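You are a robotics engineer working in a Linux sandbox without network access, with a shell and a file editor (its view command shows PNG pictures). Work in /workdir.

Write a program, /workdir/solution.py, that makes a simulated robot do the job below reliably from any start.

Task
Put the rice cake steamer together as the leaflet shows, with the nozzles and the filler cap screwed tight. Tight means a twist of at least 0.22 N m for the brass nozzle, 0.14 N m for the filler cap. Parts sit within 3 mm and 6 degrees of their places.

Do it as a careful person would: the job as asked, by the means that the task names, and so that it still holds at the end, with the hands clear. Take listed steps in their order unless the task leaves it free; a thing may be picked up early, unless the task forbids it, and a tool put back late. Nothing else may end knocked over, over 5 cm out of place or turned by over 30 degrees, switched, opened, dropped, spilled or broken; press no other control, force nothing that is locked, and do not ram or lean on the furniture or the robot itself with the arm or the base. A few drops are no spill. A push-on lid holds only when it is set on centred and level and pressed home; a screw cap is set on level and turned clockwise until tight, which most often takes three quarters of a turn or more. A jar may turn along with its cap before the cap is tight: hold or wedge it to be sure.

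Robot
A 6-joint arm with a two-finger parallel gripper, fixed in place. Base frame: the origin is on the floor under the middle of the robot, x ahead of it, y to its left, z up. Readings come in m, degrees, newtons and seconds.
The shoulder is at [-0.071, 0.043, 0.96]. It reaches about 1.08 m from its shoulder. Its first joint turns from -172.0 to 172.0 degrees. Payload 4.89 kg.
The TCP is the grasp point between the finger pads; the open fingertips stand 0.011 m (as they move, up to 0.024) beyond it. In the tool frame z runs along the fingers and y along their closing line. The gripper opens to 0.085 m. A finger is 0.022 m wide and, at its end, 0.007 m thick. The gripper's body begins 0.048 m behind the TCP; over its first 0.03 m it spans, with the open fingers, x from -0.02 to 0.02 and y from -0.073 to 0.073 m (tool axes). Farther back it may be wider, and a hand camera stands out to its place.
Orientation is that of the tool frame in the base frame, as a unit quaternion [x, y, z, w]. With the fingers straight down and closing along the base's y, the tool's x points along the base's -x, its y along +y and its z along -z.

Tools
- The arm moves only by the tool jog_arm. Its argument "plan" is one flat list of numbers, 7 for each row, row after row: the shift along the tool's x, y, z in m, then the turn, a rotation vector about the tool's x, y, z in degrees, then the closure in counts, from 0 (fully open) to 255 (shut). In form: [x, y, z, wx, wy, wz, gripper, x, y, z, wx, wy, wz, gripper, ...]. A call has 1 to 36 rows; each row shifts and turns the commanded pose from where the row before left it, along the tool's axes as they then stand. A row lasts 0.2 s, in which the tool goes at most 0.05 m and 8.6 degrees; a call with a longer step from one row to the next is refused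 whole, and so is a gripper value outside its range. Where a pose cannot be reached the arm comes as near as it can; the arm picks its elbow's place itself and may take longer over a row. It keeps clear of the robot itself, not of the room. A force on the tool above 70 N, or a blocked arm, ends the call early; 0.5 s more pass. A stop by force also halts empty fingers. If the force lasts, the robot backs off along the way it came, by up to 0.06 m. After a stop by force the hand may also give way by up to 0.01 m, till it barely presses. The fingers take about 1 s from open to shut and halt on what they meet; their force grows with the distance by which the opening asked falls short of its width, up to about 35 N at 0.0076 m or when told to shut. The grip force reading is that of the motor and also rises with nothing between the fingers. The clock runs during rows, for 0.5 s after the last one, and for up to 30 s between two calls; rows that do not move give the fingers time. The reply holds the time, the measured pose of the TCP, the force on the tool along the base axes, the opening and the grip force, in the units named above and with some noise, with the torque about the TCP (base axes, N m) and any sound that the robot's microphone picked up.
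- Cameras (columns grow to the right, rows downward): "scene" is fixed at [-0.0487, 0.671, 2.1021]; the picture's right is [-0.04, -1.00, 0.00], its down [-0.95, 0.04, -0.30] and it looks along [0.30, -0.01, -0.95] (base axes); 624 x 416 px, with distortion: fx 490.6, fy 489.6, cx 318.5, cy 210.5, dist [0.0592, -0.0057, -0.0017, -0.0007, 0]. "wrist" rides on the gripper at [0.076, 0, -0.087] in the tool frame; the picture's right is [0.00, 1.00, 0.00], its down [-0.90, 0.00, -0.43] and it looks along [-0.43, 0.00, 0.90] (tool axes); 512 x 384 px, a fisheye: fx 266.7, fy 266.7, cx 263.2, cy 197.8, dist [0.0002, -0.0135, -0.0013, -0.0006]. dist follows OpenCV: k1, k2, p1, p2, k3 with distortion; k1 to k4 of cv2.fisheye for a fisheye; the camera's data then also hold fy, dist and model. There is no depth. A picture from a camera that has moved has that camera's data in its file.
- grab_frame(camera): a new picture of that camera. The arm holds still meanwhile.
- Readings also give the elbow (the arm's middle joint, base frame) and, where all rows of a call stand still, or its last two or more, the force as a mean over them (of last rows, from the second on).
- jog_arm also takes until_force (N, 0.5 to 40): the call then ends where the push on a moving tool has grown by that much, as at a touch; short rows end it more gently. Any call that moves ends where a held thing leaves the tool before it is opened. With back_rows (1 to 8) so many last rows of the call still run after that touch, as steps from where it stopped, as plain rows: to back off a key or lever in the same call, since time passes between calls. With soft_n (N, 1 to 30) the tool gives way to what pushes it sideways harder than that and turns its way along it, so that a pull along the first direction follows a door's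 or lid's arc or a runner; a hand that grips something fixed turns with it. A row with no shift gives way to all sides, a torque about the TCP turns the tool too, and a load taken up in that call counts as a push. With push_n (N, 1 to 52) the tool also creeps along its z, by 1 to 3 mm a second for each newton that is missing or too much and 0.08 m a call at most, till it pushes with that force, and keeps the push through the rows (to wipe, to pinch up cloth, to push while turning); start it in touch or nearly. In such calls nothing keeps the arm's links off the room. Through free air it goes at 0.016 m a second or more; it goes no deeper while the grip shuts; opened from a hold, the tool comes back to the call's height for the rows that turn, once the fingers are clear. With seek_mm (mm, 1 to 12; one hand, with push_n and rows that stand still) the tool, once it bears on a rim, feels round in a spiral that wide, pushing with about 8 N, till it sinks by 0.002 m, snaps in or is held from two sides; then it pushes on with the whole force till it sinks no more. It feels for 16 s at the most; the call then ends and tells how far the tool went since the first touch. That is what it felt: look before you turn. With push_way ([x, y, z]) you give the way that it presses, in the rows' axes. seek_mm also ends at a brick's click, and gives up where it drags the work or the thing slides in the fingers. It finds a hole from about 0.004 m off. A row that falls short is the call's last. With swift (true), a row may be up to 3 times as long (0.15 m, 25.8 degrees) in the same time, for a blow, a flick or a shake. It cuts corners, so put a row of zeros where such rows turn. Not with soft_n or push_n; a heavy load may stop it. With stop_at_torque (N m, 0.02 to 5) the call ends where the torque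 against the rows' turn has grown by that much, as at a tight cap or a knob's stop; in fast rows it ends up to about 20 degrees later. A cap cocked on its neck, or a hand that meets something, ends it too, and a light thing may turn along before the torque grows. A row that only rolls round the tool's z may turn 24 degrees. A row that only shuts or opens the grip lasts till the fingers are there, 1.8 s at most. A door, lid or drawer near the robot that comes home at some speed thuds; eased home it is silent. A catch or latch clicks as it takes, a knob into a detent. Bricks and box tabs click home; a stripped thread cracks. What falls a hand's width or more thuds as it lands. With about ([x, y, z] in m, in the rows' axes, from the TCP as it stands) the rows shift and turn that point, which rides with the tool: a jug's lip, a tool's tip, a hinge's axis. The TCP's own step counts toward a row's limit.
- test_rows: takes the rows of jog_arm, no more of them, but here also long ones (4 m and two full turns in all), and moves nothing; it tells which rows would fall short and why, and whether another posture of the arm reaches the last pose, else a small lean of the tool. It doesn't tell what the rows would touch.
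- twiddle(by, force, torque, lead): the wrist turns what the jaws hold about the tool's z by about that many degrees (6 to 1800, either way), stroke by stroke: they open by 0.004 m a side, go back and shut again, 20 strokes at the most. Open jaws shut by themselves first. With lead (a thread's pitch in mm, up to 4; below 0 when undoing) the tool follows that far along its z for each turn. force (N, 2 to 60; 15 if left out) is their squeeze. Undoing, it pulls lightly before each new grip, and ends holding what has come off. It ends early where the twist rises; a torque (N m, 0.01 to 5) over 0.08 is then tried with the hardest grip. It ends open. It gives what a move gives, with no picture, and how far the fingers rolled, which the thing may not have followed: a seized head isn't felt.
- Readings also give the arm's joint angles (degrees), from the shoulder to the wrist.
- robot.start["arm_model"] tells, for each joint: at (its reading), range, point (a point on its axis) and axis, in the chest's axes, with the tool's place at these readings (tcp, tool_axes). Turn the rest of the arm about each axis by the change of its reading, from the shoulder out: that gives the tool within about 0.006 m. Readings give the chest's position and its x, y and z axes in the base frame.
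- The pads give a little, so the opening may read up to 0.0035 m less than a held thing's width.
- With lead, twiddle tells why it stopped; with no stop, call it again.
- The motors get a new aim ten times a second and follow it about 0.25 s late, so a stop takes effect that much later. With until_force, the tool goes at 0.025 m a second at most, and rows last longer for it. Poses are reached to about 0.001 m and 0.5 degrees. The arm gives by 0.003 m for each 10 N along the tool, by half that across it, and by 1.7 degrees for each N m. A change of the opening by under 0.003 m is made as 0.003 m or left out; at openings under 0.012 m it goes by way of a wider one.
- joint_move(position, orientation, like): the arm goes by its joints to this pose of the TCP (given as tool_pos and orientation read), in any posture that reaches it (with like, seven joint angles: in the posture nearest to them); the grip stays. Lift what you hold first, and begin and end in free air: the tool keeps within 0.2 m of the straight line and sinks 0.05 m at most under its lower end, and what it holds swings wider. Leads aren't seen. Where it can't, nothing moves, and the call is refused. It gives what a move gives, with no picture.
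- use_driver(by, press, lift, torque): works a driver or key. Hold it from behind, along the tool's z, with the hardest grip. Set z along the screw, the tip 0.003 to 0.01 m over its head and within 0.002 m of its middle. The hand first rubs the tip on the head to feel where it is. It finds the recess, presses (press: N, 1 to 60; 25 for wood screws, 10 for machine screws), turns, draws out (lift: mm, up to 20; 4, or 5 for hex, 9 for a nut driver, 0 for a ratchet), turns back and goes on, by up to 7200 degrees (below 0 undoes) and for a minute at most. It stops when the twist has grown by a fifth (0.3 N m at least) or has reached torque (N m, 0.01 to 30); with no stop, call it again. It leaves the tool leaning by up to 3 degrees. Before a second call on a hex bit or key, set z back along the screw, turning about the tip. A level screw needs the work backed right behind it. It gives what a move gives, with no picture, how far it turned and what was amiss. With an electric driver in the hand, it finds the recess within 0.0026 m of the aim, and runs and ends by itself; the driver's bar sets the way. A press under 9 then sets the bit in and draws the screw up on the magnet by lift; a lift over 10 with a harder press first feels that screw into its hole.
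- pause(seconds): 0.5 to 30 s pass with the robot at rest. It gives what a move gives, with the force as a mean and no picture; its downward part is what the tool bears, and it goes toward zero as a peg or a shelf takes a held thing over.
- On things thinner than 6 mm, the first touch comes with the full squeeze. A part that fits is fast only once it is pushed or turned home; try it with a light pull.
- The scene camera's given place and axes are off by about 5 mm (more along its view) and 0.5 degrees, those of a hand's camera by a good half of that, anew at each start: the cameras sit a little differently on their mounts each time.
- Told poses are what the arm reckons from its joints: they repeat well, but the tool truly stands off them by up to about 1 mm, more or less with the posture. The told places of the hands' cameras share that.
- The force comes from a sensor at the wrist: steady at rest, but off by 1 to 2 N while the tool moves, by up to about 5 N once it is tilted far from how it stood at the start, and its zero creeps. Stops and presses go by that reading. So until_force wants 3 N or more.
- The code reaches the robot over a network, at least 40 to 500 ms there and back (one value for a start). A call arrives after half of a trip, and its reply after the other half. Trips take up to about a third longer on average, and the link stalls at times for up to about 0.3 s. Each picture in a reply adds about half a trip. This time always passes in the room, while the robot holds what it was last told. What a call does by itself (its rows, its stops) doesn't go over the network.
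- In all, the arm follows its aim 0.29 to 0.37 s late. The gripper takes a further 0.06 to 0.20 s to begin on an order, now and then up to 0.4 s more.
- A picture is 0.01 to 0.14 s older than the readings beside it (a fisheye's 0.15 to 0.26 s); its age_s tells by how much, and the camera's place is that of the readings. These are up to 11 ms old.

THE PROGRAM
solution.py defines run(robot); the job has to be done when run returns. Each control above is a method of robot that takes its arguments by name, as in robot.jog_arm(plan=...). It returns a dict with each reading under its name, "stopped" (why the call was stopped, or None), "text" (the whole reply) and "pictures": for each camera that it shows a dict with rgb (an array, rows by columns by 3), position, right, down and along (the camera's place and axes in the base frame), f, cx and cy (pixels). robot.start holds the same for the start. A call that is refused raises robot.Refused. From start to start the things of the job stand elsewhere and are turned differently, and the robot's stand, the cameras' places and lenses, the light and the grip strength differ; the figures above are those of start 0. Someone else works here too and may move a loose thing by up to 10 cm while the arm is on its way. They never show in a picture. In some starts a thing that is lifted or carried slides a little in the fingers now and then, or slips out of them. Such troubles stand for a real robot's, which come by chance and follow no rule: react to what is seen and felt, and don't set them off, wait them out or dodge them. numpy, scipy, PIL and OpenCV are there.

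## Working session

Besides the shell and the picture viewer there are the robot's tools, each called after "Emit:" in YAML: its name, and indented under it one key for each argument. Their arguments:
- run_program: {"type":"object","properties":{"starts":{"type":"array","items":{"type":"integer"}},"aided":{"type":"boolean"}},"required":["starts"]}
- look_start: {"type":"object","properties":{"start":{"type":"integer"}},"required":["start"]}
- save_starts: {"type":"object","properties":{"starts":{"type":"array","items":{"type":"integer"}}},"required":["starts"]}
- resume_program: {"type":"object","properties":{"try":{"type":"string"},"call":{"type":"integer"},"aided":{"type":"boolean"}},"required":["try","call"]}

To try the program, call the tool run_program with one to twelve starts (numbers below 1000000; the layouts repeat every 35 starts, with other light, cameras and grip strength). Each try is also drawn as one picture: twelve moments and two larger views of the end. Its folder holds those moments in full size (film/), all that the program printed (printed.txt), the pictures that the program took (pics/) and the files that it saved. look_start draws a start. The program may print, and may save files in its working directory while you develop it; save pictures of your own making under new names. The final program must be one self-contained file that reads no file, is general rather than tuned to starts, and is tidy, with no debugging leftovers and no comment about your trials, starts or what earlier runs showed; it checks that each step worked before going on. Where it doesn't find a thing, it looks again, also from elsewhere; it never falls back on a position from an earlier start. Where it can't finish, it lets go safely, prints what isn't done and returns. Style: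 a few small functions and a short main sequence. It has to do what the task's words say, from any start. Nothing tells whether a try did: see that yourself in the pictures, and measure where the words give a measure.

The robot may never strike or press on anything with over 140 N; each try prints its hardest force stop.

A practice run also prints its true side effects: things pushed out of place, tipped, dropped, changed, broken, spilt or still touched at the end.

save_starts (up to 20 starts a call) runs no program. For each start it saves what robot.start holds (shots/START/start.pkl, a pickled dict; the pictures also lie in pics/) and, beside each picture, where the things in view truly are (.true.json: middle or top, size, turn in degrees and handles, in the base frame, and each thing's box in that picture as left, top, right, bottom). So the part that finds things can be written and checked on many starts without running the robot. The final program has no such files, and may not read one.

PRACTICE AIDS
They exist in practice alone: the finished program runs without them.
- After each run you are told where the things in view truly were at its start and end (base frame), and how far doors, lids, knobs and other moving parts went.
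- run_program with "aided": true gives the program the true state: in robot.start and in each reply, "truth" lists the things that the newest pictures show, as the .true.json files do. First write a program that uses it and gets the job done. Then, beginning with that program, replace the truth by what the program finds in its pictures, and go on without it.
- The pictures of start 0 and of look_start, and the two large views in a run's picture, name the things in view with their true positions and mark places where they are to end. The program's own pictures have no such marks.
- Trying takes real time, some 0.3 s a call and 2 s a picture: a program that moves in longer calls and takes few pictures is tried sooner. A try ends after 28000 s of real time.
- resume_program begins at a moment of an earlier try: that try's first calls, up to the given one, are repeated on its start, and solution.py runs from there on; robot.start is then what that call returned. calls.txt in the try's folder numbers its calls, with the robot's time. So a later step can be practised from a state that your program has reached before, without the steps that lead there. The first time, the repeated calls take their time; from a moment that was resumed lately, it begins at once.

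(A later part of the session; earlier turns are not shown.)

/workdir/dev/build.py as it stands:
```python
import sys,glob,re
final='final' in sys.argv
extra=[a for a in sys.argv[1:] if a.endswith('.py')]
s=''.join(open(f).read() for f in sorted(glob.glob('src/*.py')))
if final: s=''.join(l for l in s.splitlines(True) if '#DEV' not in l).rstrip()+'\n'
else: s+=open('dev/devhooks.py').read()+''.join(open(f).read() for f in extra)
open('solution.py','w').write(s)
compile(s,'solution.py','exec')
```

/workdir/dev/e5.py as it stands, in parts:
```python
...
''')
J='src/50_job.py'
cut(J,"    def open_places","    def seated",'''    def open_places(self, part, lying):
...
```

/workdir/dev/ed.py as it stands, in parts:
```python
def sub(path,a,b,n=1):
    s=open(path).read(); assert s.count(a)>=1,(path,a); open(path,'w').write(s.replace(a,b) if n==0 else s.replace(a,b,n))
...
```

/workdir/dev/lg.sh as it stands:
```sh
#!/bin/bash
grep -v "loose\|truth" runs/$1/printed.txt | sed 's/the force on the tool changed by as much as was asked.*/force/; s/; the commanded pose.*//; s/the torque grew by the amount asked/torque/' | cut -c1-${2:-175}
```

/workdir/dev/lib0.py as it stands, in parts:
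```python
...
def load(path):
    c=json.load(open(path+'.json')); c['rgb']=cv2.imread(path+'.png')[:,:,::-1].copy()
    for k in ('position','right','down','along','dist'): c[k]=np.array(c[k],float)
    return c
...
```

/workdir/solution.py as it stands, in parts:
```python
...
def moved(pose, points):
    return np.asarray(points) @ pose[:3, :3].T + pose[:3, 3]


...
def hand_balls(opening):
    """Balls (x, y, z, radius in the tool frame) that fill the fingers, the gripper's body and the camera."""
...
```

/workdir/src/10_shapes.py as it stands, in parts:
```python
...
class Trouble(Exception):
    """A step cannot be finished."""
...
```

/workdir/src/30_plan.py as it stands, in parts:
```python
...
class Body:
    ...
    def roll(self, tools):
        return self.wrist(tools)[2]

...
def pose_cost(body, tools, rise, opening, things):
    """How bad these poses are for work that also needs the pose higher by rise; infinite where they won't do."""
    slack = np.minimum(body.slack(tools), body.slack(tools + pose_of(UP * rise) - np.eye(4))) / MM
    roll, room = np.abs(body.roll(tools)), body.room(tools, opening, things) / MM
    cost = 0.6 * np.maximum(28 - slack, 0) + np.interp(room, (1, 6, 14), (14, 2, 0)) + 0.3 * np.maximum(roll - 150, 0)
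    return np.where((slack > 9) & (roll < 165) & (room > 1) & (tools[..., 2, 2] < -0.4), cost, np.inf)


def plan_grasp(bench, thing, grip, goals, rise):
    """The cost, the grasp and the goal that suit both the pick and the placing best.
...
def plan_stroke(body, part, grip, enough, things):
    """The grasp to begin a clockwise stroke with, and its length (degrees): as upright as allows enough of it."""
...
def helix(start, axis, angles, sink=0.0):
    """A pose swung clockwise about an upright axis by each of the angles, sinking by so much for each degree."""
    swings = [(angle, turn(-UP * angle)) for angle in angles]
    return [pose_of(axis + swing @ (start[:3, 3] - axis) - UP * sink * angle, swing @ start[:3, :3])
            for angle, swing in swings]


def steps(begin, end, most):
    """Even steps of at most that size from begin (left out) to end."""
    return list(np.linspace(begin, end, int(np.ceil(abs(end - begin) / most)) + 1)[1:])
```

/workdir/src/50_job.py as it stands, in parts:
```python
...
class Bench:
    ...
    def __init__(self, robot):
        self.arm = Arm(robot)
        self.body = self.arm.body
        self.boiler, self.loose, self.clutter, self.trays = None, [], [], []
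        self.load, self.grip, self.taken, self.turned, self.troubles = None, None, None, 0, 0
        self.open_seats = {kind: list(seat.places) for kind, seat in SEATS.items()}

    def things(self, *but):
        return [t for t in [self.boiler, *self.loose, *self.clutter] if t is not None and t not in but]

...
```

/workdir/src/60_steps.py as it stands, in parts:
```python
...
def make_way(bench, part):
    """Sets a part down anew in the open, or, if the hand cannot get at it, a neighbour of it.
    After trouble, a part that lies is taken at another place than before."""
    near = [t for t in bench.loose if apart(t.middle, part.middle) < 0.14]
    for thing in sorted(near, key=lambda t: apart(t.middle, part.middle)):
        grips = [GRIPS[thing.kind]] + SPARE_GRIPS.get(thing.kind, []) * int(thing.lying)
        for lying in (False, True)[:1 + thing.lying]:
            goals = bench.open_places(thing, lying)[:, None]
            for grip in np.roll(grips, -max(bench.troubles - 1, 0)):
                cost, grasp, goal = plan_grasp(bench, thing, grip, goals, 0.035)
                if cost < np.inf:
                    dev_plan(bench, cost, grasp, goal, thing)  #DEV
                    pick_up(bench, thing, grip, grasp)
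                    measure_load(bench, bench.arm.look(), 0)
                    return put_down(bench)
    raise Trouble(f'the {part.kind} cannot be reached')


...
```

```bash
cd /workdir && dev/lg.sh 019_start142 210 | sed -n '20,200p' | head -150
```

```text
    pick nozzle q 0.85 moved [ 0.2 -0.5  0.1] turn [0. 0. 0.] lean 0.0 err [-0.6 -0.6 -0. ] tilt 0 [v11]
   shut t=103.4 p=[216.1 729.5 782.8] F=[ 0.4 -0.3 -0.4] T=[0.04 0.06 0.01] w=21.7 sq=21
   0.33/0.90/0.95/0.95/ held nozzle q 0.90 moved [-0.5 -0.2 -4.7] turn [-0.2  0.3 -0. ] lean 0.3 err [-0.4  0.2 -0.7] tilt 0 [v12]
    boiler boiler q 0.81 moved [-0.4  0.2  0. ] turn [ 0.   0.  -0.1] lean 0.0  [v13]
   0.70/0.97/0.97/0.97/ held nozzle q 0.97 moved [ 0.   0.1 -3.6] turn [ 0.1 -0.2  0. ] lean 0.3 err [-0.1  0.1 -0.9] tilt 1 [v14]
   off [ 0.  -0.4 -0. ] [0.2 0.1 0.3]
   t=117.8 stopped in row 11: force
   down, short by -0.4 t=117.8 p=[619.9 582.1 872.8] F=[ 0.5  0.  -1.5] T=[-0.04  0.04  0.01] w=21.3 sq=22
   first turn t=119.6 p=[619.8 581.8 872.6] F=[ 2.8 -0.1 -1.2] T=[0.09 0.05 0.04] w=21.3 sq=22
    boiler boiler q 0.78 moved [ 0.4  0.2 -0. ] turn [0.  0.  0.1] lean 0.0  [v15]
    check nozzle q 0.93 moved [-0.2 -0.5  0.2] turn [-0.  0.  0.] lean 0.0 err [0.  0.2 0.3] tilt 0 [v16]
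   stroke 328 tilt 0.0
   shut t=133.1 p=[619.4 582.1 864.6] F=[1.  0.3 0.2] T=[0.04 0.15 0.  ] w=21.7 sq=22
   stroke 328 turned 368 t=136.6 p=[619.3 582.  863. ] F=[-0.2  0.  -0.2] T=[-0.03 -0.01  0.06] w=21.7 sq=22
   stroke 328 turned 696 t=147.9 p=[619.4 582.2 862. ] F=[ 1.  -4.1 -0.9] T=[0.01 0.06 0.04] w=21.7 sq=22
   stroke 328 turned 1024 t=159.9 p=[619.3 582.1 860.4] F=[-0.6 -3.2  0.3] T=[-0.04 -0.06  0.05] w=21.7 sq=22
   t=169.5 stopped in row 13: torque
   stroke 63 turned 1087 t=169.5 p=[619.5 582.2 860.2] F=[0.1 0.  0.1] T=[-0.03  0.04 -0.03] w=21.7 sq=22
   wrench 52 tilt 0.0
   shut t=181.1 p=[616.  580.4 846.2] F=[ 0.6 -2.1  1. ] T=[-0.22 -0.2  -0.02] w=35.7 sq=21
 0.03 0.03 0.16 0.39   idle 0.01 t=185.3 p=[615.6 580.7 846.2] F=[-0.3 -0.5 -0.1] T=[0.14 0.   0.4 ] w=35.0 sq=22
   twist 0.408
== saved nozzle done call 93 t=188 real=565 cpu=19
plan nozzle (337,658) cost 2.9 tilt 0 pick slack 212 roll 76 place slack 134 roll 76
    pick nozzle q 0.90 moved [-0.3 -0.1  0. ] turn [0. 0. 0.] lean 0.0 err [-0.5 -0.1 -0.1] tilt 0 [v18]
   shut t=200.9 p=[337.1 657.8 782.9] F=[ 0.5 -0.1  0.2] T=[0.04 0.06 0.02] w=21.7 sq=22
   0.86/0.84/0.93/0.93/ held nozzle q 0.86 moved [-0.2  0.  -0. ] turn [-0. -0.  0.] lean 0.2 err [-0.3  0.2 -0.2] tilt 0 [v19]
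    boiler boiler q 0.83 moved [-0.2 -0.1 -0. ] turn [0. 0. 0.] lean 0.0  [v20]
   0.92/0.90/0.96/0.95/ held nozzle q 0.92 moved [ 0.3 -0.2  0.2] turn [-0.  0. -0.] lean 0.2 err [-0.7  0.1  0. ] tilt 0 [v21]
   off [ 0.2  0.5 -0.3] [ 0.1 -0.  -0.2]
   t=212.4 stopped in row 10: force
   down, short by 0.7 t=212.4 p=[533.9 619.9 865.6] F=[ 0.2 -0.5 -2.2] T=[0.05 0.06 0.01] w=21.7 sq=22
   first turn t=214.2 p=[533.9 619.9 865.4] F=[-0.2 -0.8  2.1] T=[0.1  0.01 0.05] w=21.7 sq=22
    boiler boiler q 0.81 moved [ 0.2  0.1 -0. ] turn [ 0.   0.  -0.3] lean 0.0  [v22]
    check nozzle q 0.97 moved [-0.4 -0.2 -0.4] turn [0.2 0.1 0. ] lean 0.2 err [-0.7 -0.2 -0.3] tilt 0 [v23]
   stroke 324 tilt 8.537736562175269e-07
   shut t=229.7 p=[533.6 620.  864.4] F=[0.4 0.2 0.4] T=[ 0.05  0.06 -0.01] w=22.0 sq=22
   stroke 324 turned 364 t=233.2 p=[534.  620.1 862.8] F=[ 3.6  1.  -0.2] T=[-0.01  0.06  0.04] w=21.7 sq=22
   stroke 324 turned 688 t=243.9 p=[534.1 619.9 861.7] F=[ 0.8 -0.2 -0.3] T=[0.01 0.12 0.03] w=21.7 sq=22
   stroke 324 turned 1012 t=253.9 p=[533.7 619.2 859.9] F=[ 1.7 -2.8  0.4] T=[0.01 0.14 0.03] w=22.0 sq=22
   t=264.1 stopped in row 15: torque
   stroke 88 turned 1100 t=264.1 p=[533.8 620.6 860.2] F=[-0.5  0.4 -0.1] T=[ 0.08 -0.04 -0.17] w=21.3 sq=22
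   wrench 52 tilt 0.0
   shut t=273.3 p=[537.4 618.  846.2] F=[ 0.1 -0.2  0.4] T=[0.09 0.02 0.01] w=35.3 sq=22
 0.13 0.28 0.44   idle -0.00 t=276.5 p=[537.3 617.7 846.2] F=[-0.5 -0.8  1.2] T=[-0.01  0.02  0.44] w=35.0 sq=22
   twist 0.455
== saved nozzle done call 139 t=279 real=811 cpu=22
plan nozzle (257,676) cost 3.8 tilt 0 pick slack 222 roll -97 place slack 198 roll -50
    pick nozzle q 0.91 moved [ 0.9 -0.3  0.1] turn [0. 0. 0.] lean 0.0 err [-0.3 -0.4 -0. ] tilt 0 [v25]
   shut t=292.2 p=[256.7 675.1 782.8] F=[ 0.1 -0.6 -0.1] T=[0.17 0.03 0.01] w=22.0 sq=22
   0.85/0.87/0.94/0.94/ held nozzle q 0.94 moved [-0.5 -0.7  1.1] turn [ 0.7 -0.1 -0. ] lean 0.4 err [ 0.1 -1.1  0.8] tilt 0 [v26]
    boiler boiler q 0.80 moved [-0.2  0.2 -0. ] turn [0.  0.  0.1] lean 0.0  [v27]
   0.97/0.97/0.97/0.97/ held nozzle q 0.97 moved [-0.  -0.  -0.2] turn [ 0.1 -0.   0. ] lean 0.2 err [-0.8 -0.9  1.2] tilt 1 [v28]
   off [ 0.2 -0.2 -0.2] [ 0.1 -0.   0.3]
   t=304.8 stopped in row 10: force
   down, short by 1.4 t=304.8 p=[544.5 528.6 865.3] F=[ 0.3 -0.3 -2. ] T=[0.06 0.02 0.01] w=22.0 sq=22
   first turn t=306.7 p=[545.3 527.9 865.1] F=[-2.9 -2.4  2.4] T=[-0.02 -0.02  0.04] w=22.0 sq=22
    boiler boiler q 0.80 moved [ 0.2  0.4 -0. ] turn [0.  0.  0.1] lean 0.0  [v29]
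    check nozzle q 0.93 moved [-1.  -1.1 -0. ] turn [-0.2  0.2  0. ] lean 0.3 err [-0.8 -0.5  0. ] tilt 0 [v30]
   stroke 328 tilt 0.0
   shut t=318.9 p=[544.4 527.4 865. ] F=[ 0.4 -2.7  1.2] T=[-0.02 -0.05 -0.01] w=22.0 sq=22
   stroke 328 turned 368 t=322.4 p=[544.4 527.3 863.1] F=[ 0.8 -3.8 -0.1] T=[0.01 0.02 0.03] w=22.0 sq=22
   stroke 328 turned 696 t=332.5 p=[544.1 527.1 861.5] F=[ 0.4 -0.3 -0.3] T=[-0.04  0.03  0.04] w=22.0 sq=22
   stroke 328 turned 1024 t=342.6 p=[544.3 527.2 859.8] F=[ 1.  -3.1 -0.8] T=[-0.06  0.11  0.03] w=22.0 sq=22
   t=351.9 stopped in row 14: torque
   stroke 75 turned 1099 t=351.9 p=[544.2 527.4 860. ] F=[0.  0.2 0.1] T=[ 0.    0.04 -0.11] w=21.7 sq=22
   wrench 40 tilt 0.0
   t=364.8 stopped in row 9: force
Trouble: something is in the way of the fingers
   TROUBLE call 177 t=364.8 p=[544.7 531.5 849.6] F=[0.8 0.  0.7] T=[ 0.1   0.05 -0.01] w=44.1 sq=0
boiler [0.5659 0.5769 0.7399] 0.8649942278862
   wrench 40 tilt 0.0
   t=394.3 stopped in row 9: force
Trouble: something is in the way of the fingers
   TROUBLE call 186 t=394.3 p=[544.7 531.7 849.7] F=[ 0.  -0.3 -0.3] T=[ 0.1   0.03 -0.01] w=44.1 sq=0
boiler [0.5659 0.5769 0.7399] 0.854544460773468
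   wrench 40 tilt 0.0
   t=423.5 stopped in row 9: force
Trouble: something is in the way of the fingers
   TROUBLE call 195 t=423.5 p=[544.3 532.  849.6] F=[-0.1  0.1  1. ] T=[0.03 0.02 0.01] w=44.5 sq=0
boiler [0.5659 0.577  0.7399] 0.8562584519386292
   wrench 40 tilt 0.0
   t=453.2 stopped in row 9: force
Trouble: something is in the way of the fingers
   TROUBLE call 204 t=453.2 p=[544.3 531.8 849.6] F=[0.8 0.6 0.1] T=[-0.03  0.07  0.01] w=44.1 sq=0
boiler [0.5659 0.5768 0.7399] 0.8566234111785889
   wrench 40 tilt 0.0
   t=480.7 stopped in row 9: force
Trouble: something is in the way of the fingers
   TROUBLE call 213 t=480.7 p=[544.7 531.7 849.6] F=[ 0.  -0.8  0.7] T=[0.17 0.02 0.  ] w=44.1 sq=0
boiler [0.5661 0.5765 0.7399] 0.8664562702178955
   wrench 40 tilt 0.0
   t=506.2 stopped in row 9: force
Trouble: something is in the way of the fingers
   TROUBLE call 222 t=506.2 p=[544.7 531.3 849.5] F=[-0.4  0.5  0.4] T=[-0.01 -0.06  0.  ] w=44.1 sq=0
Not done: nozzle, cap, tube, sleeve, stick
                                                                                                                                                                                                                  
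twists 0.41 0.46 left 9 real 1522
t=365 something is in the way of the fingers
t=394 something is in the way of the fingers
t=424 something is in the way of the fingers
t=453 something is in the way of the fingers
t=481 something is in the way of the fingers
t=506 something is in the way of the fingers
```

```bash
cd /workdir && ls runs/019_start142/*.jpg | sed -n 28,40p; grep -n "" runs/019_start142/calls.txt | sed -n 172,180p | cut -c1-300; python3 - <<'E'
import pickle,glob,numpy as np
import importlib.util
sp=importlib.util.spec_from_file_location('s','solution.py'); s=importlib.util.module_from_spec(sp); sp.loader.exec_module(s)
f=sorted(glob.glob('runs/019_start142/v*trouble_wrist.pkl'))[0]
d=pickle.load(open(f,'rb'))
print(f); print(d['tool'], d['opening']); 
for t in d['truth']: print(t['name'],t['centre'],t['yaw'],t['tilt'])
st=pickle.load(open('runs/019_start142/state_139.pkl','rb'))
B=st['boiler']; print(B)
T=np.linalg.inv(B)@d['tool']; print(T)
balls=s.hand_balls(d['opening'])
P=s.moved(T,balls[:,:3])*1000
for p,b in zip(P,balls): print(p.round(1), b[3]*1000, 'r',np.hypot(*p[:2]).round(1))
print(s.STUDS)
E
```

```text
runs/019_start142/v028_held_nozzle.jpg
runs/019_start142/v029_boiler_boiler.jpg
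runs/019_start142/v030_check_nozzle.jpg
runs/019_start142/v031_trouble_wrist.jpg
runs/019_start142/v032_trouble_scene.jpg
runs/019_start142/v033_trouble_wrist.jpg
runs/019_start142/v034_trouble_scene.jpg
runs/019_start142/v035_trouble_wrist.jpg
runs/019_start142/v036_trouble_scene.jpg
runs/019_start142/v037_trouble_wrist.jpg
runs/019_start142/v038_trouble_scene.jpg
runs/019_start142/v039_trouble_wrist.jpg
runs/019_start142/v040_trouble_scene.jpg
172:172 348.5 s jog_arm
173:173 351.9 s jog_arm
174:174 353.1 s jog_arm
175:175 354.8 s jog_arm
176:176 362.1 s jog_arm
177:177 364.8 s jog_arm
178:178 364.9 s grab_frame
179:179 365.0 s grab_frame
180:180 366.4 s jog_arm
runs/019_start142/v031_trouble_wrist.pkl
[[-0.0452  0.999  -0.0013  0.5447]
 [ 0.999   0.0452 -0.0043  0.5315]
 [-0.0042 -0.0015 -1.      0.8496]
 [ 0.      0.      0.      1.    ]] 0.0441
steamer boiler [0.564, 0.579, 0.788] 36.0 0
drip dish [0.566, 0.578, 0.826] -84.0 0
bamboo tube [0.695, 0.409, 0.799] -48.0 0
rattan sleeve [0.631, 0.35, 0.764] -48.0 0
bamboo tube [0.743, 0.356, 0.799] -8.0 0
rattan sleeve [0.659, 0.279, 0.764] 172.0 0
bamboo tube [0.805, 0.311, 0.799] -88.0 0
rattan sleeve [0.728, 0.244, 0.764] -48.0 0
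push stick [0.84, 0.376, 0.813] -48.0 0
brass nozzle [0.619, 0.583, 0.837] -173.0 0
brass nozzle [0.544, 0.527, 0.837] -8.0 0
brass nozzle [0.534, 0.62, 0.837] -51.0 0
filler cap [0.772, 0.45, 0.755] -48.0 0
bamboo tube tray [0.74, 0.352, 0.752] -48.0 0
drip dish tray [0.323, 0.771, 0.747] -31.0 0
leaflet [0.823, 0.763, 0.873] -44.0 0
[[ 0.8063 -0.5915  0.      0.5656]
 [ 0.5915  0.8063  0.      0.5765]
 [ 0.      0.      1.      0.7399]
 [ 0.      0.      0.      1.    ]]
[[ 0.5544  0.8323 -0.0036 -0.0435]
 [ 0.8323 -0.5544 -0.0027 -0.0239]
 [-0.0042 -0.0015 -1.      0.1097]
 [ 0.      0.      0.      1.    ]]
[-26.4 -44.4  91.5] 3.5 r 51.6
[-26.4 -44.3 100. ] 3.5 r 51.6
[-26.4 -44.3 110. ] 3.5 r 51.6
[-18.1 -31.9  91.4] 3.5 r 36.7
[-18.1 -31.9  99.9] 3.5 r 36.6
[-18.1 -31.8 109.9] 3.5 r 36.6
[-19.3 -40.  116. ] 10.0 r 44.4
[-13.4 -43.8 136. ] 17.0 r 45.8
[ -6.7 -48.2 147.9] 20.0 r 48.7
[  2.5 -54.2 171.6] 22.0 r 54.3
[-22.4 -37.6 175.7] 22.0 r 43.8
[-69.  -16.   91.6] 3.5 r 70.8
[-68.9 -16.  100.1] 3.5 r 70.8
[-68.9 -16.  110.1] 3.5 r 70.7
[-60.7  -3.5  91.5] 3.5 r 60.8
[-60.6  -3.5 100. ] 3.5 r 60.7
[-60.6  -3.5 110. ] 3.5 r 60.7
[-67.6  -7.8 116.1] 10.0 r 68.1
[-73.4  -3.9 136.1] 17.0 r 73.5
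[-80.    0.6 148.1] 20.0 r 80.0
[-89.    6.7 171.8] 22.0 r 89.3
[-64.1  -9.9 175.8] 22.0 r 64.8
[-43.2 -23.7 175.7] 21.0 r 49.3
[-43.1 -23.7 204.7] 44.0 r 49.2
[-43.  -23.5 249.7] 48.0 r 49.0
[-42.8 -23.4 294.7] 52.00000000000001 r 48.8
[-18.1  13.9 224.5] 28.0 r 22.8
[ -7.1  48.5 207.4] 30.0 r 49.0
[  9.5  37.4 207.4] 30.0 r 38.6
[[  0.      54.       0.    ]
 [-46.7654 -27.       0.    ]
 [ 46.7654 -27.       0.    ]]
```

View /workdir/runs/019_start142/v031_trouble_wrist.jpg

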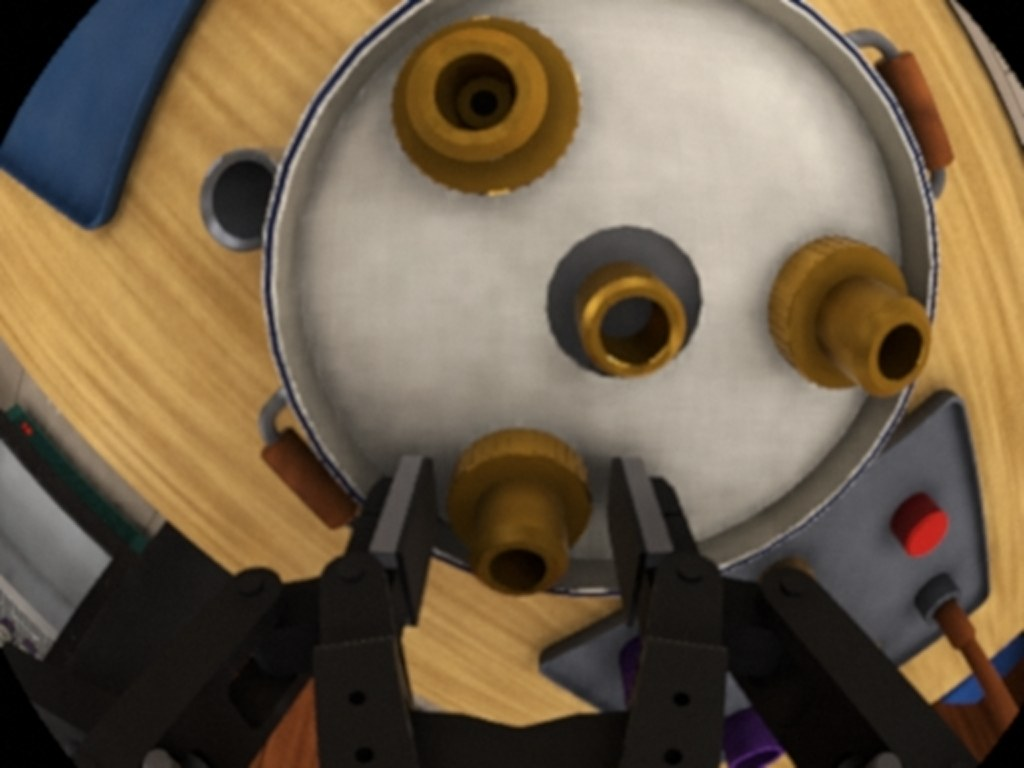

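```bash
cd /workdir && grep -h -A1 "wrench" runs/01[6-9]_*/printed.txt | grep -c "stopped"; grep -h "wrench" runs/01[6-9]_*/printed.txt | wc -l;  grep -A1 "wrench" runs/01[4-9]_*/printed.txt | grep "stopped" | cut -c1-120; grep -h "wrench" runs/01[6-9]_*/printed.txt | awk '{printf "%d %d\n",$2,$4}' | sort | uniq -c
```

```text
6
190
runs/019_start142/printed.txt-   t=364.8 stopped in row 9: the force on the tool changed by as much as was asked; the co
runs/019_start142/printed.txt-   t=394.3 stopped in row 9: the force on the tool changed by as much as was asked; the co
runs/019_start142/printed.txt-   t=423.5 stopped in row 9: the force on the tool changed by as much as was asked; the co
runs/019_start142/printed.txt-   t=453.2 stopped in row 9: the force on the tool changed by as much as was asked; the co
runs/019_start142/printed.txt-   t=480.7 stopped in row 9: the force on the tool changed by as much as was asked; the co
runs/019_start142/printed.txt-   t=506.2 stopped in row 9: the force on the tool changed by as much as was asked; the co
      1 128 3
      1 140 3
      1 160 3
      2 24 15
      1 28 20
     18 324 0
     23 328 0
      9 40 0
      4 40 12
      5 40 15
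      1 40 3
      1 44 3
    116 52 0
      2 52 3
      5 52 8
```

```bash
cd /workdir && grep -h "   idle" runs/01[5-9]_*/printed.txt | sed 's/   idle.*//' | awk '{print NF}' | sort -n | uniq -c; grep -n "def tighten" -A28 src/60_steps.py; grep -n "def screw_down" -A32 src/60_steps.py
```

```text
     66 1
     27 2
     13 3
     37 4
     14 5
      7 6
      5 7
      6 8
      2 9
      4 10
      1 11
      1 12
      1 13
263:def tighten(bench, kind, place):
264-    """Grips a part that is snug and turns it on by small steps, until the wrist feels its twist."""
265-    arm, grip, twist, part = bench.arm, WRENCHES[kind], SEATS[kind].twist, bench.seated(kind, place)
266-
267-    def felt():
268-        return (arm.torque + np.cross(arm.tool[:3, 3] - part.foot, arm.force))[2]
269-
270-    grasp, stroke = plan_stroke(bench.body, part, grip, 40, bench.things())
271-    print('   wrench', stroke, 'tilt', 180 - lean_of(grasp))  #DEV
272-    start = helix(part.pose @ grasp, part.foot, [max(stroke - 44, 0) / 2])[0]
273-    for _ in range(4):
274-        come_over(bench, part, start, grip)
275-        idle = most = felt()
276-        take_hold(bench, start, grip)
277-        for pose in helix(start, part.foot, steps(0, min(stroke, 44), 2)):
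278-            arm.follow([pose], rest=1)
279-            most = max(most, felt())
280-            print(' %.2f' % (felt() - idle), end='')  #DEV
281-            if most - idle > twist:
282-                break
283-        dev_state(arm, 'idle %.2f' % idle)  #DEV
284-        let_go(bench, kind, grip)
285-        dev_twist(most - felt())  #DEV
286-        if most - felt() > 0.87 * twist:
287-            return
288-    raise Trouble(f'the {kind} does not get tight')
289-
290-
291-def fit_part(bench, kind):
235:def screw_down(bench, kind, place):
236-    """Turns a part down its thread, stroke by stroke and slowly at the end, until it is snug."""
237-    arm, grip, part = bench.arm, GRIPS[kind], bench.seated(kind, place)
238-    sink = SEATS[kind].thread * MM / THREAD_TURN
239-    grasp, stroke = plan_stroke(bench.body, part, grip, 128, bench.things())
240-    print('   stroke', stroke, 'tilt', 180 - lean_of(grasp))  #DEV
241-
242-    def start():
243-        return shifted(part.pose @ grasp, UP * sink * max(THREAD_TURN - bench.turned, 0))
244-
245-    come_over(bench, part, start(), grip)
246-    take_hold(bench, start(), grip)
247-    for _ in range(int(1.5 * THREAD_TURN / stroke) + 2):
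248-        fast = np.clip(THREAD_TURN - 60 - bench.turned, 0, stroke)
249-        free = (arm.follow(helix(start(), part.foot, steps(0, fast, 23.5), sink), stop_at_torque=0.2)
250-                and arm.follow(helix(start(), part.foot, steps(fast, stroke, 6), sink), stop_at_torque=0.13))
251-        done = (bearing(start()[:3, 1]) - bearing(arm.aim[:3, 1]) + 10) % 360 - 10
252-        bench.turned += done
253-        dev_state(arm, 'stroke %.0f turned %.0f' % (done, bench.turned))  #DEV
254-        if not free and bench.turned > THREAD_TURN - 60:
255-            return let_go(bench, kind, grip)
256-        arm.follow([(grip.width + EASE) * MM, *helix(start(), part.foot, steps(done, 0, 23.5))], rest=2)
257-        if arm.sync():
258-            arm.settle(start())
259-        arm.shut_on(grip)
260-    raise Trouble(f'the {kind} does not go down its thread')
261-
262-
263-def tighten(bench, kind, place):
264-    """Grips a part that is snug and turns it on by small steps, until the wrist feels its twist."""
265-    arm, grip, twist, part = bench.arm, WRENCHES[kind], SEATS[kind].twist, bench.seated(kind, place)
266-
267-    def felt():
```

```bash
cd /workdir && grep -h "^Trouble" runs/01[4-9]_*/printed.txt | cut -c1-75 | sort | uniq -c | sort -rn; grep -l "in the way" runs/01[4-9]_*/printed.txt; grep -n "def take_hold" -A16 src/60_steps.py; grep -n "def plan_grasp" -A20 src/30_plan.py; grep -n "def persist" -A16 src/60_steps.py; cat dev/ed.py
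```

```text
     14 Trouble: the arm was stopped (stopped in row 5: the held thing left the too
     13 Trouble: something is in the way of the fingers
      9 Trouble: the part is not in the fingers
      6 Trouble: the tube is no longer where it was
      6 Trouble: the stick is no longer where it was
      6 Trouble: the sleeve is no longer where it was
      6 Trouble: the arm was stopped (stopped in row 4: the held thing left the too
      5 Trouble: the stick cannot be reached
      5 Trouble: the nozzle cannot be reached
      4 Trouble: the cap is no longer where it was
      4 Trouble: the cap does not go on its seat
      3 Trouble: no dish is to be seen
      3 Trouble: no cap can be reached
      2 Trouble: the nozzle is no longer where it was
      2 Trouble: the boiler is no longer where it was
      2 Trouble: the arm was stopped (stopped in row 6: the held thing left the too
      1 Trouble: the stick does not go on its seat
      1 Trouble: the arm was stopped (stopped in row 1: the force on the tool passe
      1 Trouble: drill: tube from 68 tilt 23
      1 Trouble: drill: tube from 65 tilt 8
      1 Trouble: drill: tube from 63 tilt 14
      1 Trouble: drill: tube from 61 tilt 12
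      1 Trouble: drill: tube from 53 tilt 13
      1 Trouble: drill: tube from 51 tilt 23
      1 Trouble: drill: tube from 50 tilt 16
      1 Trouble: drill: tube from 48 tilt 15
      1 Trouble: drill: tube from 45 tilt 6
      1 Trouble: drill: tube from 41 tilt 5
      1 Trouble: drill: tube from 41 tilt 22
      1 Trouble: drill: tube from 38 tilt 18
      1 Trouble: drill: tube from 38 tilt 12
      1 Trouble: drill: tube from 38 tilt 11
      1 Trouble: drill: tube from 36 tilt 14
      1 Trouble: drill: tube from 25 tilt 22
      1 Trouble: drill: stick from 69 tilt 27
      1 Trouble: drill: stick from 67 tilt 26
      1 Trouble: drill: stick from 67 tilt 24
      1 Trouble: drill: stick from 66 tilt 9
      1 Trouble: drill: stick from 58 tilt 7
      1 Trouble: drill: stick from 54 tilt 9
      1 Trouble: drill: stick from 47 tilt 21
      1 Trouble: drill: stick from 44 tilt 5
      1 Trouble: drill: stick from 37 tilt 20
      1 Trouble: drill: stick from 28 tilt 9
      1 Trouble: drill: sleeve from 61 tilt 28
      1 Trouble: drill: sleeve from 52 tilt 26
      1 Trouble: drill: sleeve from 44 tilt 30
      1 Trouble: drill: sleeve from 44 tilt 18
      1 Trouble: drill: sleeve from 41 tilt 27
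      1 Trouble: drill: sleeve from 36 tilt 5
      1 Trouble: drill: sleeve from 34 tilt 18
      1 Trouble: drill: sleeve from 27 tilt 33
      1 Trouble: drill: nozzle from 61 tilt 33
      1 Trouble: drill: nozzle from 60 tilt 29
      1 Trouble: drill: nozzle from 60 tilt 28
      1 Trouble: drill: nozzle from 58 tilt 24
      1 Trouble: drill: nozzle from 56 tilt 42
      1 Trouble: drill: nozzle from 54 tilt 23
      1 Trouble: drill: nozzle from 52 tilt 33
      1 Trouble: drill: nozzle from 46 tilt 11
      1 Trouble: drill: nozzle from 43 tilt 18
      1 Trouble: drill: nozzle from 31 tilt 24
      1 Trouble: drill: nozzle from 28 tilt 25
      1 Trouble: drill: nozzle from 26 tilt 36
      1 Trouble: drill: dish from 68 tilt 1
      1 Trouble: drill: cap from 64 tilt 38
      1 Trouble: drill: cap from 60 tilt 7
      1 Trouble: drill: cap from 55 tilt 8
runs/015_start44/printed.txt
runs/016_start36/printed.txt
runs/017_start46/printed.txt
runs/019_start142/printed.txt
12:def take_hold(bench, tool, grip, touch=0):
13-    """Lets the open hand down from over a part to a grasp and shuts it there. Within touch mm of the grasp
14-    the fingertips may meet the ground, and then stay just over it."""
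15-    arm, up = bench.arm, np.cross(np.cross(tool[:3, 1], UP), tool[:3, 1])
16-    heights = steps((arm.aim - tool)[2, 3] / up[2] / MM, touch, 5) + steps(touch, -2 * bool(touch), 1.3)
17-    if not arm.follow([shifted(tool, up * height * MM) for height in heights], until_force=5):
18-        if not touch or (arm.tool - tool)[2, 3] > touch * MM:
19-            raise Trouble('something is in the way of the fingers')
20-        dev_state(arm, 'touched %.1f' % ((arm.tool - tool)[2, 3] / MM))  #DEV
21-        arm.follow([shifted(arm.aim, up * (finger_tip(grip.width * MM) - finger_tip(arm.opening) + 0.4 * MM))])
22-    arm.shut_on(grip)
23-    dev_state(arm, 'shut')  #DEV
24-
25-
26-def look_closely(bench, part):
27-    """Corrects the pose of the loose part under the hand; one that is not there is in doubt from then on."""
28-    view, others = bench.arm.look(), bench.things(part)
180:def plan_grasp(bench, thing, grip, goals, rise):
181-    """The cost, the grasp and the goal that suit both the pick and the placing best.
182-    Each of the goals is a list of poses that the thing is to pass through, coming down by rise to the first."""
183-    body, things, roll = bench.body, bench.things(thing), bench.body.roll(bench.arm.tool)
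184-    best, opening, goals = (np.inf, None, None), (grip.width + grip.play) * MM, np.array(goals)
185-    for cost, grasps in grip.choices(thing):
186-        picks = thing.pose @ grasps
187-        pick_costs = pose_cost(body, picks, 0.05, opening, things) + 0.01 * np.abs(body.roll(picks) - roll)
188-        for index in np.argsort(pick_costs)[:36 if any(grip.out) else 1]:
189-            least = pick_costs[index] + cost
190-            if least < best[0]:
191-                places = goals @ grasps[index]
192-                costs = (least + pose_cost(body, places, rise, opening, things).max(1)
193-                         + 0.02 * np.abs(body.roll(places[:, 0]) - body.roll(picks[index])))
194-                if costs.min(initial=np.inf) < best[0]:
195-                    best = (costs.min(), grasps[index], goals[costs.argmin(), 0])
196-    return best
197-
198-
199-def plan_stroke(body, part, grip, enough, things):
200-    """The grasp to begin a clockwise stroke with, and its length (degrees): as upright as allows enough of it."""
317:def persist(bench, step, *arguments):
318-    """Does a step; after trouble it backs off, looks for the boiler anew and tries again."""
319-    for bench.troubles in range(6):
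320-        try:
321-            if bench.troubles:
322-                back_off(bench)
323-                find_boiler(bench)
324-            return step(bench, *arguments)
325-        except (Trouble, bench.arm.robot.Refused) as trouble:
326-            print('Trouble:', trouble)
327-            dev_trouble(bench, trouble)  #DEV
328-    raise Trouble(f'{step.__name__} did not work')
329-
330-
331-def run(robot):
332-    robot = Counted(robot)  #DEV
333-    bench = Bench(robot)
def sub(path,a,b,n=1):
    s=open(path).read(); assert s.count(a)>=1,(path,a); open(path,'w').write(s.replace(a,b) if n==0 else s.replace(a,b,n))
def cut(path,a,b,new):
    s=open(path).read(); i=s.index(a); j=s.index(b,i) if b else len(s); open(path,'w').write(s[:i]+new+s[j:])
```

```bash
cd /workdir && cat > dev/e25.py <<'E'
import sys; sys.path.insert(0,'dev')
from ed import *
P='src/60_steps.py'
sub(P,"""            raise Trouble('something is in the way of the fingers')
""","""            bench.blocked.append(tool[:3, 1])
            raise Trouble('something is in the way of the fingers')
""")
sub(P,'''    """Grips a part that is snug and turns it on by small steps, until the wrist feels its twist."""
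''','''    """Grips a part that is snug, well inside the room for turning it, and turns it on by small steps
    until the wrist feels its twist."""
''')
sub(P,"plan_stroke(bench.body, part, grip, 40, bench.things())","plan_stroke(bench.body, part, grip, 48, bench.things())")
sub(P,"""    start = helix(part.pose @ grasp, part.foot, [max(stroke - 44, 0) / 2])[0]
""","""    lead = (0.25, 0.45, 0.6)[bench.troubles % 3] * stroke
    start = helix(part.pose @ grasp, part.foot, [lead])[0]
""")
sub(P,"steps(0, min(stroke, 44), 2)","steps(0, min(0.85 * stroke - lead, 44), 2)")
sub(P,"""    for bench.troubles in range(6):
""","""    bench.blocked = []
    for bench.troubles in range(6):
""")
sub(P,"cost, grasp, goal = plan_grasp(bench, thing, grip, goals, 0.035)","cost, grasp, goal = plan_grasp(bench, thing, grip, goals, 0.035)")
P='src/30_plan.py'
sub(P,'''    Each of the goals is a list of poses that the thing is to pass through, coming down by rise to the first."""
''','''    Each of the goals is a list of poses that the thing is to pass through, coming down by rise to the first.
    Closing lines along which the fingers were blocked are avoided."""
''')
sub(P,"""        pick_costs = pose_cost(body, picks, 0.05, opening, things) + 0.01 * np.abs(body.roll(picks) - roll)
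""","""        pick_costs = (pose_cost(body, picks, 0.05, opening, things) + 0.01 * np.abs(body.roll(picks) - roll)
                      + sum(20 * (picks[:, :3, 1] @ line) ** 4 for line in bench.blocked))
""")
P='src/50_job.py'
sub(P,"self.boiler, self.loose, self.clutter, self.trays = None, [], [], []","self.boiler, self.loose, self.clutter, self.trays, self.blocked = None, [], [], [], []")
E
python3 dev/e25.py && grep -n "def make_way" -A20 src/60_steps.py && awk 'length>120 && !/#DEV/' src/*.py; cat dev/x7.py | head -60
```

```text
89:def make_way(bench, part):
90-    """Sets a part down anew in the open, or, if the hand cannot get at it, a neighbour of it.
91-    After trouble, a part that lies is taken at another place than before."""
92-    near = [t for t in bench.loose if apart(t.middle, part.middle) < 0.14]
93-    for thing in sorted(near, key=lambda t: apart(t.middle, part.middle)):
94-        grips = [GRIPS[thing.kind]] + SPARE_GRIPS.get(thing.kind, []) * int(thing.lying)
95-        for lying in (False, True)[:1 + thing.lying]:
96-            goals = bench.open_places(thing, lying)[:, None]
97-            for grip in np.roll(grips, -max(bench.troubles - 1, 0)):
98-                cost, grasp, goal = plan_grasp(bench, thing, grip, goals, 0.035)
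99-                if cost < np.inf:
100-                    dev_plan(bench, cost, grasp, goal, thing)  #DEV
101-                    pick_up(bench, thing, grip, grasp)
102-                    measure_load(bench, bench.arm.look(), 0)
103-                    return put_down(bench)
104-    raise Trouble(f'the {part.kind} cannot be reached')
105-
106-
107-def fetch(bench, kind, place):
108-    """Picks up a loose part of a kind, if need be after standing it up or making room.
109-    Gives the pose that it is to take, in the boiler's frame."""
_rng=np.random.default_rng()
_ODDS={'dish':0.25,'nozzle':0.25,'cap':0.3,'tube':0.2,'sleeve':0.2,'stick':0.7}
_DROPS=[]
def dev_lifted(bench):
    arm,kind=bench.arm,bench.load.kind
    if bench.taken.lying or _DROPS.count(kind)>0 or _rng.random()>_ODDS[kind]: return
    for _ in range(200):
        h=_rng.uniform(0,360); tilt=_rng.uniform(0,8) if kind=='dish' else _rng.uniform(5,30) if kind in ('tube','stick') else _rng.uniform(25,48); z=_rng.uniform(0.025,0.07)
        foot=bench.taken.foot+polar(_rng.uniform(0,0.03),bearing(bench.boiler.foot-bench.taken.foot))
        pose=pose_of(foot+UP*z,turn(polar(tilt,h+90))@bench.held.pose[:3,:3])
        tool=pose@np.linalg.inv(bench.load.pose)
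        if np.isfinite(pose_cost(bench.body,tool,0.03,arm.opening+0.02,bench.things())) and clearance(bench.load.at(pose).skin(),0,bench.things())>0.002: break
    else: return
    _DROPS.append(kind)
    arm.follow([tool],0.015,rest=2)
    arm.follow([min(arm.opening+0.02,0.085)],rest=3)
    arm.lift(0.03); arm.follow([0.0])
    raise Trouble('drill: %s from %.0f tilt %.0f'%(kind,z*1000,tilt))
def dev_end(bench):
    print(' '*2400); print('twists',*_TW,'left',sum(map(len,bench.open_seats.values())),'real %.0f'%(_tm.time()-_T0)); print(*_LOG[:12],sep='\n')
```

```bash
cd /workdir && grep -c "does not go on its seat" runs/01[4-9]_*/printed.txt | grep -v ":0"; grep -l "force on the tool passe" runs/01[4-9]_*/printed.txt; grep -c "is not in the fingers" runs/01[4-9]_*/printed.txt | grep -v ":0"; grep -c "the tool went since" runs/01[6-9]_*/printed.txt | grep -v ":0"; python3 dev/build.py; cp -r src dev/src_020
```

```text
runs/017_start53/printed.txt:2
runs/017_start71/printed.txt:8
runs/015_start15/printed.txt
runs/014_start47/printed.txt:2
runs/015_start15/printed.txt:2
runs/015_start44/printed.txt:8
runs/015_start6/printed.txt:4
runs/016_start43/printed.txt:2
runs/016_start45/printed.txt:1
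runs/016_start50/printed.txt:1
runs/016_start79/printed.txt:1
runs/017_start40/printed.txt:1
runs/017_start49/printed.txt:1
runs/017_start53/printed.txt:4
runs/017_start71/printed.txt:12
runs/017_start77/printed.txt:1
runs/017_start82/printed.txt:1
runs/018_start121/printed.txt:2
runs/018_start124/printed.txt:1
runs/019_start146/printed.txt:1
runs/019_start150/printed.txt:2
runs/019_start156/printed.txt:1
runs/019_start157/printed.txt:1
runs/019_start159/printed.txt:1
```

Emit:
run_program:
  starts: [142,176,178,179,180,182,184,186,188,189,191,193]
  aided: true

```text
start 142: the program ran to its end; ended at 757 s after 373 calls; force stops 0; side effects: none; picture: runs/020_start142/film.png
truly, at the start (base frame, m): steamer boiler middle [0.564, 0.578, 0.788], turned 36.0 degrees; drip dish middle [0.343, 0.806, 0.752], turned -6.0 degrees; bamboo tube middle [0.695, 0.409, 0.799], turned -48.0 degrees; rattan sleeve middle [0.631, 0.35, 0.764], turned -48.0 degrees; bamboo tube middle [0.743, 0.356, 0.799], turned -8.0 degrees; rattan sleeve middle [0.659, 0.279, 0.764], turned 172.0 degrees; bamboo tube middle [0.805, 0.311, 0.799], turned -88.0 degrees; rattan sleeve middle [0.728, 0.244, 0.764], turned -48.0 degrees; push stick middle [0.84, 0.376, 0.813], turned -48.0 degrees; brass nozzle middle [0.217, 0.73, 0.76], turned -31.0 degrees; brass nozzle middle [0.258, 0.676, 0.76], turned 71.0 degrees; brass nozzle middle [0.337, 0.658, 0.76], turned -31.0 degrees; filler cap middle [0.772, 0.45, 0.755], turned -48.0 degrees; bamboo tube tray middle [0.74, 0.352, 0.752], turned -48.0 degrees
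truly, at the end (base frame, m): steamer boiler middle [0.563, 0.578, 0.788], turned 36.0 degrees; drip dish middle [0.564, 0.577, 0.826], turned -84.0 degrees; bamboo tube middle [0.619, 0.582, 0.888], turned -32.0 degrees; rattan sleeve middle [0.619, 0.581, 0.893], turned -31.0 degrees; bamboo tube middle [0.532, 0.62, 0.888], turned 18.0 degrees; rattan sleeve middle [0.543, 0.528, 0.893], turned -162.0 degrees; bamboo tube middle [0.543, 0.527, 0.888], turned -61.0 degrees; rattan sleeve middle [0.533, 0.619, 0.893], turned -12.0 degrees; push stick middle [0.466, 0.6, 0.827], turned 8.0 degrees; brass nozzle middle [0.618, 0.582, 0.837], turned -175.0 degrees; brass nozzle middle [0.542, 0.527, 0.837], turned 160.0 degrees; filler cap middle [0.564, 0.576, 0.833], turned 7.0 degrees; drip dish tray middle [0.323, 0.771, 0.747], turned -31.0 degrees; leaflet middle [0.823, 0.763, 0.873], turned -44.0 degrees; bamboo tube tray middle [0.74, 0.352, 0.752], turned -48.0 degrees
2] T=[0.13 0.04 0.02] w=13.7 sq=22
    boiler boiler q 0.69 moved [ 0.1 -0.  -0. ] turn [ 0.  0. -0.] lean 0.0  [v91]
    check stick q 0.84 moved [ 0.3 -0.1 -1.2] turn [0.2 0.  0. ] lean 0.2 err [-0.6 -0.1 -1.4] tilt 0 [v92]
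== saved stick done call 371 t=752 real=2527 cpu=94
                                                                                                                                                                                                                                                                                                                                                                                                                                                                                                                                                                                                                                                                                                                                                                                                                                                                                                                                                                                                                                                                                                                                                                                                                                                                                                                                                                                                                                                                                                                                                                                                                                                                                                                                                                                                                                                                                                                                                                                                                                                                                                                                                                                    
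twists 0.33 0.39 0.34 0.23 left 0 real 2535
t=294 the arm was stopped (stopped in row 5: the held thing left the tool; t

start 176: the program ran to its end; ended at 881 s after 411 calls; force stops 0; side effects: none; picture: runs/020_start176/film.png
truly, at the start (base frame, m): steamer boiler middle [0.462, 0.797, 0.788], turned 42.0 degrees; drip dish middle [0.278, 0.977, 0.752], turned -22.0 degrees; bamboo tube middle [0.592, 0.601, 0.799], turned -48.0 degrees; rattan sleeve middle [0.527, 0.544, 0.764], turned -48.0 degrees; bamboo tube middle [0.639, 0.547, 0.799], turned -8.0 degrees; rattan sleeve middle [0.574, 0.49, 0.764], turned -48.0 degrees; bamboo tube middle [0.687, 0.493, 0.799], turned 32.0 degrees; rattan sleeve middle [0.622, 0.436, 0.764], turned -48.0 degrees; push stick middle [0.736, 0.566, 0.813], turned -48.0 degrees; brass nozzle middle [0.135, 0.94, 0.76], turned -47.0 degrees; brass nozzle middle [0.183, 0.889, 0.76], turned -47.0 degrees; brass nozzle middle [0.23, 0.837, 0.76], turned -47.0 degrees; filler cap middle [0.67, 0.641, 0.755], turned -48.0 degrees
truly, at the end (base frame, m): steamer boiler middle [0.461, 0.796, 0.788], turned 42.0 degrees; drip dish middle [0.463, 0.794, 0.826], turned -78.0 degrees; bamboo tube middle [0.427, 0.834, 0.888], turned -98.0 degrees; rattan sleeve middle [0.427, 0.834, 0.893], turned -77.0 degrees; bamboo tube middle [0.516, 0.804, 0.888], turned -47.0 degrees; rattan sleeve middle [0.516, 0.804, 0.893], turned -96.0 degrees; bamboo tube middle [0.445, 0.743, 0.888], turned 53.0 degrees; rattan sleeve middle [0.445, 0.742, 0.893], turned -26.0 degrees; push stick middle [0.362, 0.81, 0.827], turned -17.0 degrees; brass nozzle middle [0.515, 0.805, 0.837], turned -92.0 degrees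; brass nozzle middle [0.446, 0.743, 0.837], turned -111.0 degrees; brass nozzle middle [0.427, 0.834, 0.837], turned 70.0 degrees; filler cap middle [0.463, 0.794, 0.833], turned -19.0 degrees; drip dish tray middle [0.249, 0.95, 0.747], turned -47.0 degrees; leaflet middle [0.608, 1.07, 0.873], turned -41.0 degrees
 got
   down, short by 0.9 t=873.7 p=[361.3 809.  888.6] F=[ 0.2 -0.2  0.4] T=[-0.04  0.01  0.01] w=13.9 sq=31
    boiler boiler q 0.77 moved [0.3 0.2 0. ] turn [ 0.  0. -0.] lean 0.0  [v86]
    check stick q 0.85 moved [-0.5  0.7 -0.5] turn [-0.2 -0.  -0. ] lean 0.2 err [-0.7 -0.6 -0.2] tilt 0 [v87]
== saved stick done call 409 t=877 real=3123 cpu=77
                                                                                                                                                                                                                                                                                                                                                                                                                                                                                                                                                                                                                                                                                                                                                                                                                                                                                                                                                                                                                                                                                                                                                                                                                                                                                                                                                                                                                                                                                                                                                                                                                                                                                                                                                                                               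                                                                                                                                                                                                                                                                                                                                                                                     
twists 0.45 0.35 0.46 0.22 left 0 real 3132

start 178: the program ran to its end; ended at 698 s after 357 calls; force stops 0; side effects: none; picture: runs/020_start178/film.png
truly, at the start (base frame, m): steamer boiler middle [0.403, 0.713, 0.788], turned -89.0 degrees; drip dish middle [0.205, 0.926, 0.752], turned -20.0 degrees; bamboo tube middle [0.54, 0.542, 0.799], turned -45.0 degrees; rattan sleeve middle [0.478, 0.481, 0.764], turned -45.0 degrees; bamboo tube middle [0.59, 0.491, 0.799], turned -5.0 degrees; rattan sleeve middle [0.529, 0.43, 0.764], turned -45.0 degrees; bamboo tube middle [0.624, 0.425, 0.799], turned 106.0 degrees; rattan sleeve middle [0.553, 0.36, 0.764], turned -45.0 degrees; push stick middle [0.686, 0.516, 0.813], turned -45.0 degrees; brass nozzle middle [0.064, 0.884, 0.76], turned -45.0 degrees; brass nozzle middle [0.113, 0.834, 0.76], turned -45.0 degrees; brass nozzle middle [0.163, 0.785, 0.76], turned -45.0 degrees; filler cap middle [0.615, 0.587, 0.755], turned -45.0 degrees; bamboo tube tray middle [0.587, 0.488, 0.752], turned -45.0 degrees
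truly, at the end (base frame, m): steamer boiler middle [0.402, 0.714, 0.788], turned -90.0 degrees; drip dish middle [0.4, 0.713, 0.826], turned -90.0 degrees; bamboo tube middle [0.374, 0.761, 0.888], turned -24.0 degrees; rattan sleeve middle [0.374, 0.761, 0.893], turned -25.0 degrees; bamboo tube middle [0.455, 0.714, 0.888], turned 15.0 degrees; rattan sleeve middle [0.454, 0.713, 0.893], turned -25.0 degrees; bamboo tube middle [0.373, 0.667, 0.888], turned 135.0 degrees; rattan sleeve middle [0.374, 0.668, 0.893], turned -15.0 degrees; push stick middle [0.478, 0.779, 0.827], turned -65.0 degrees; brass nozzle middle [0.454, 0.714, 0.837], turned -31.0 degrees; brass nozzle middle [0.373, 0.76, 0.837], turned -81.0 degrees; brass nozzle middle [0.373, 0.667, 0.837], turned 28.0 degrees; filler cap middle [0.4, 0.714, 0.833], turned -23.0 degrees; leaflet middle [0.555, 0.949, 0.873], turned -48.0 degrees; bamboo tube tray middle [0.587, 0.488, 0.752], turned -45.0 degrees; drip dish tray middle [0.177, 0.898, 0.747], turned -45.0 degrees
 got
   down, short by 3.6 t=689.8 p=[479.1 774.8 891.9] F=[-1.7  0.4  0.5] T=[-0.02  0.08  0.03] w=13.6 sq=21
    boiler boiler q 0.79 moved [-0.2 -0.  -0. ] turn [ 0.  0. -0.] lean 0.0  [v86]
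    check stick q 0.71 moved [-1.3  1.   0. ] turn [-0.  0. -0.] lean 0.0 err [-1.3  0.9  0.1] tilt 0 [v87]
== saved stick done call 355 t=693 real=2560 cpu=73
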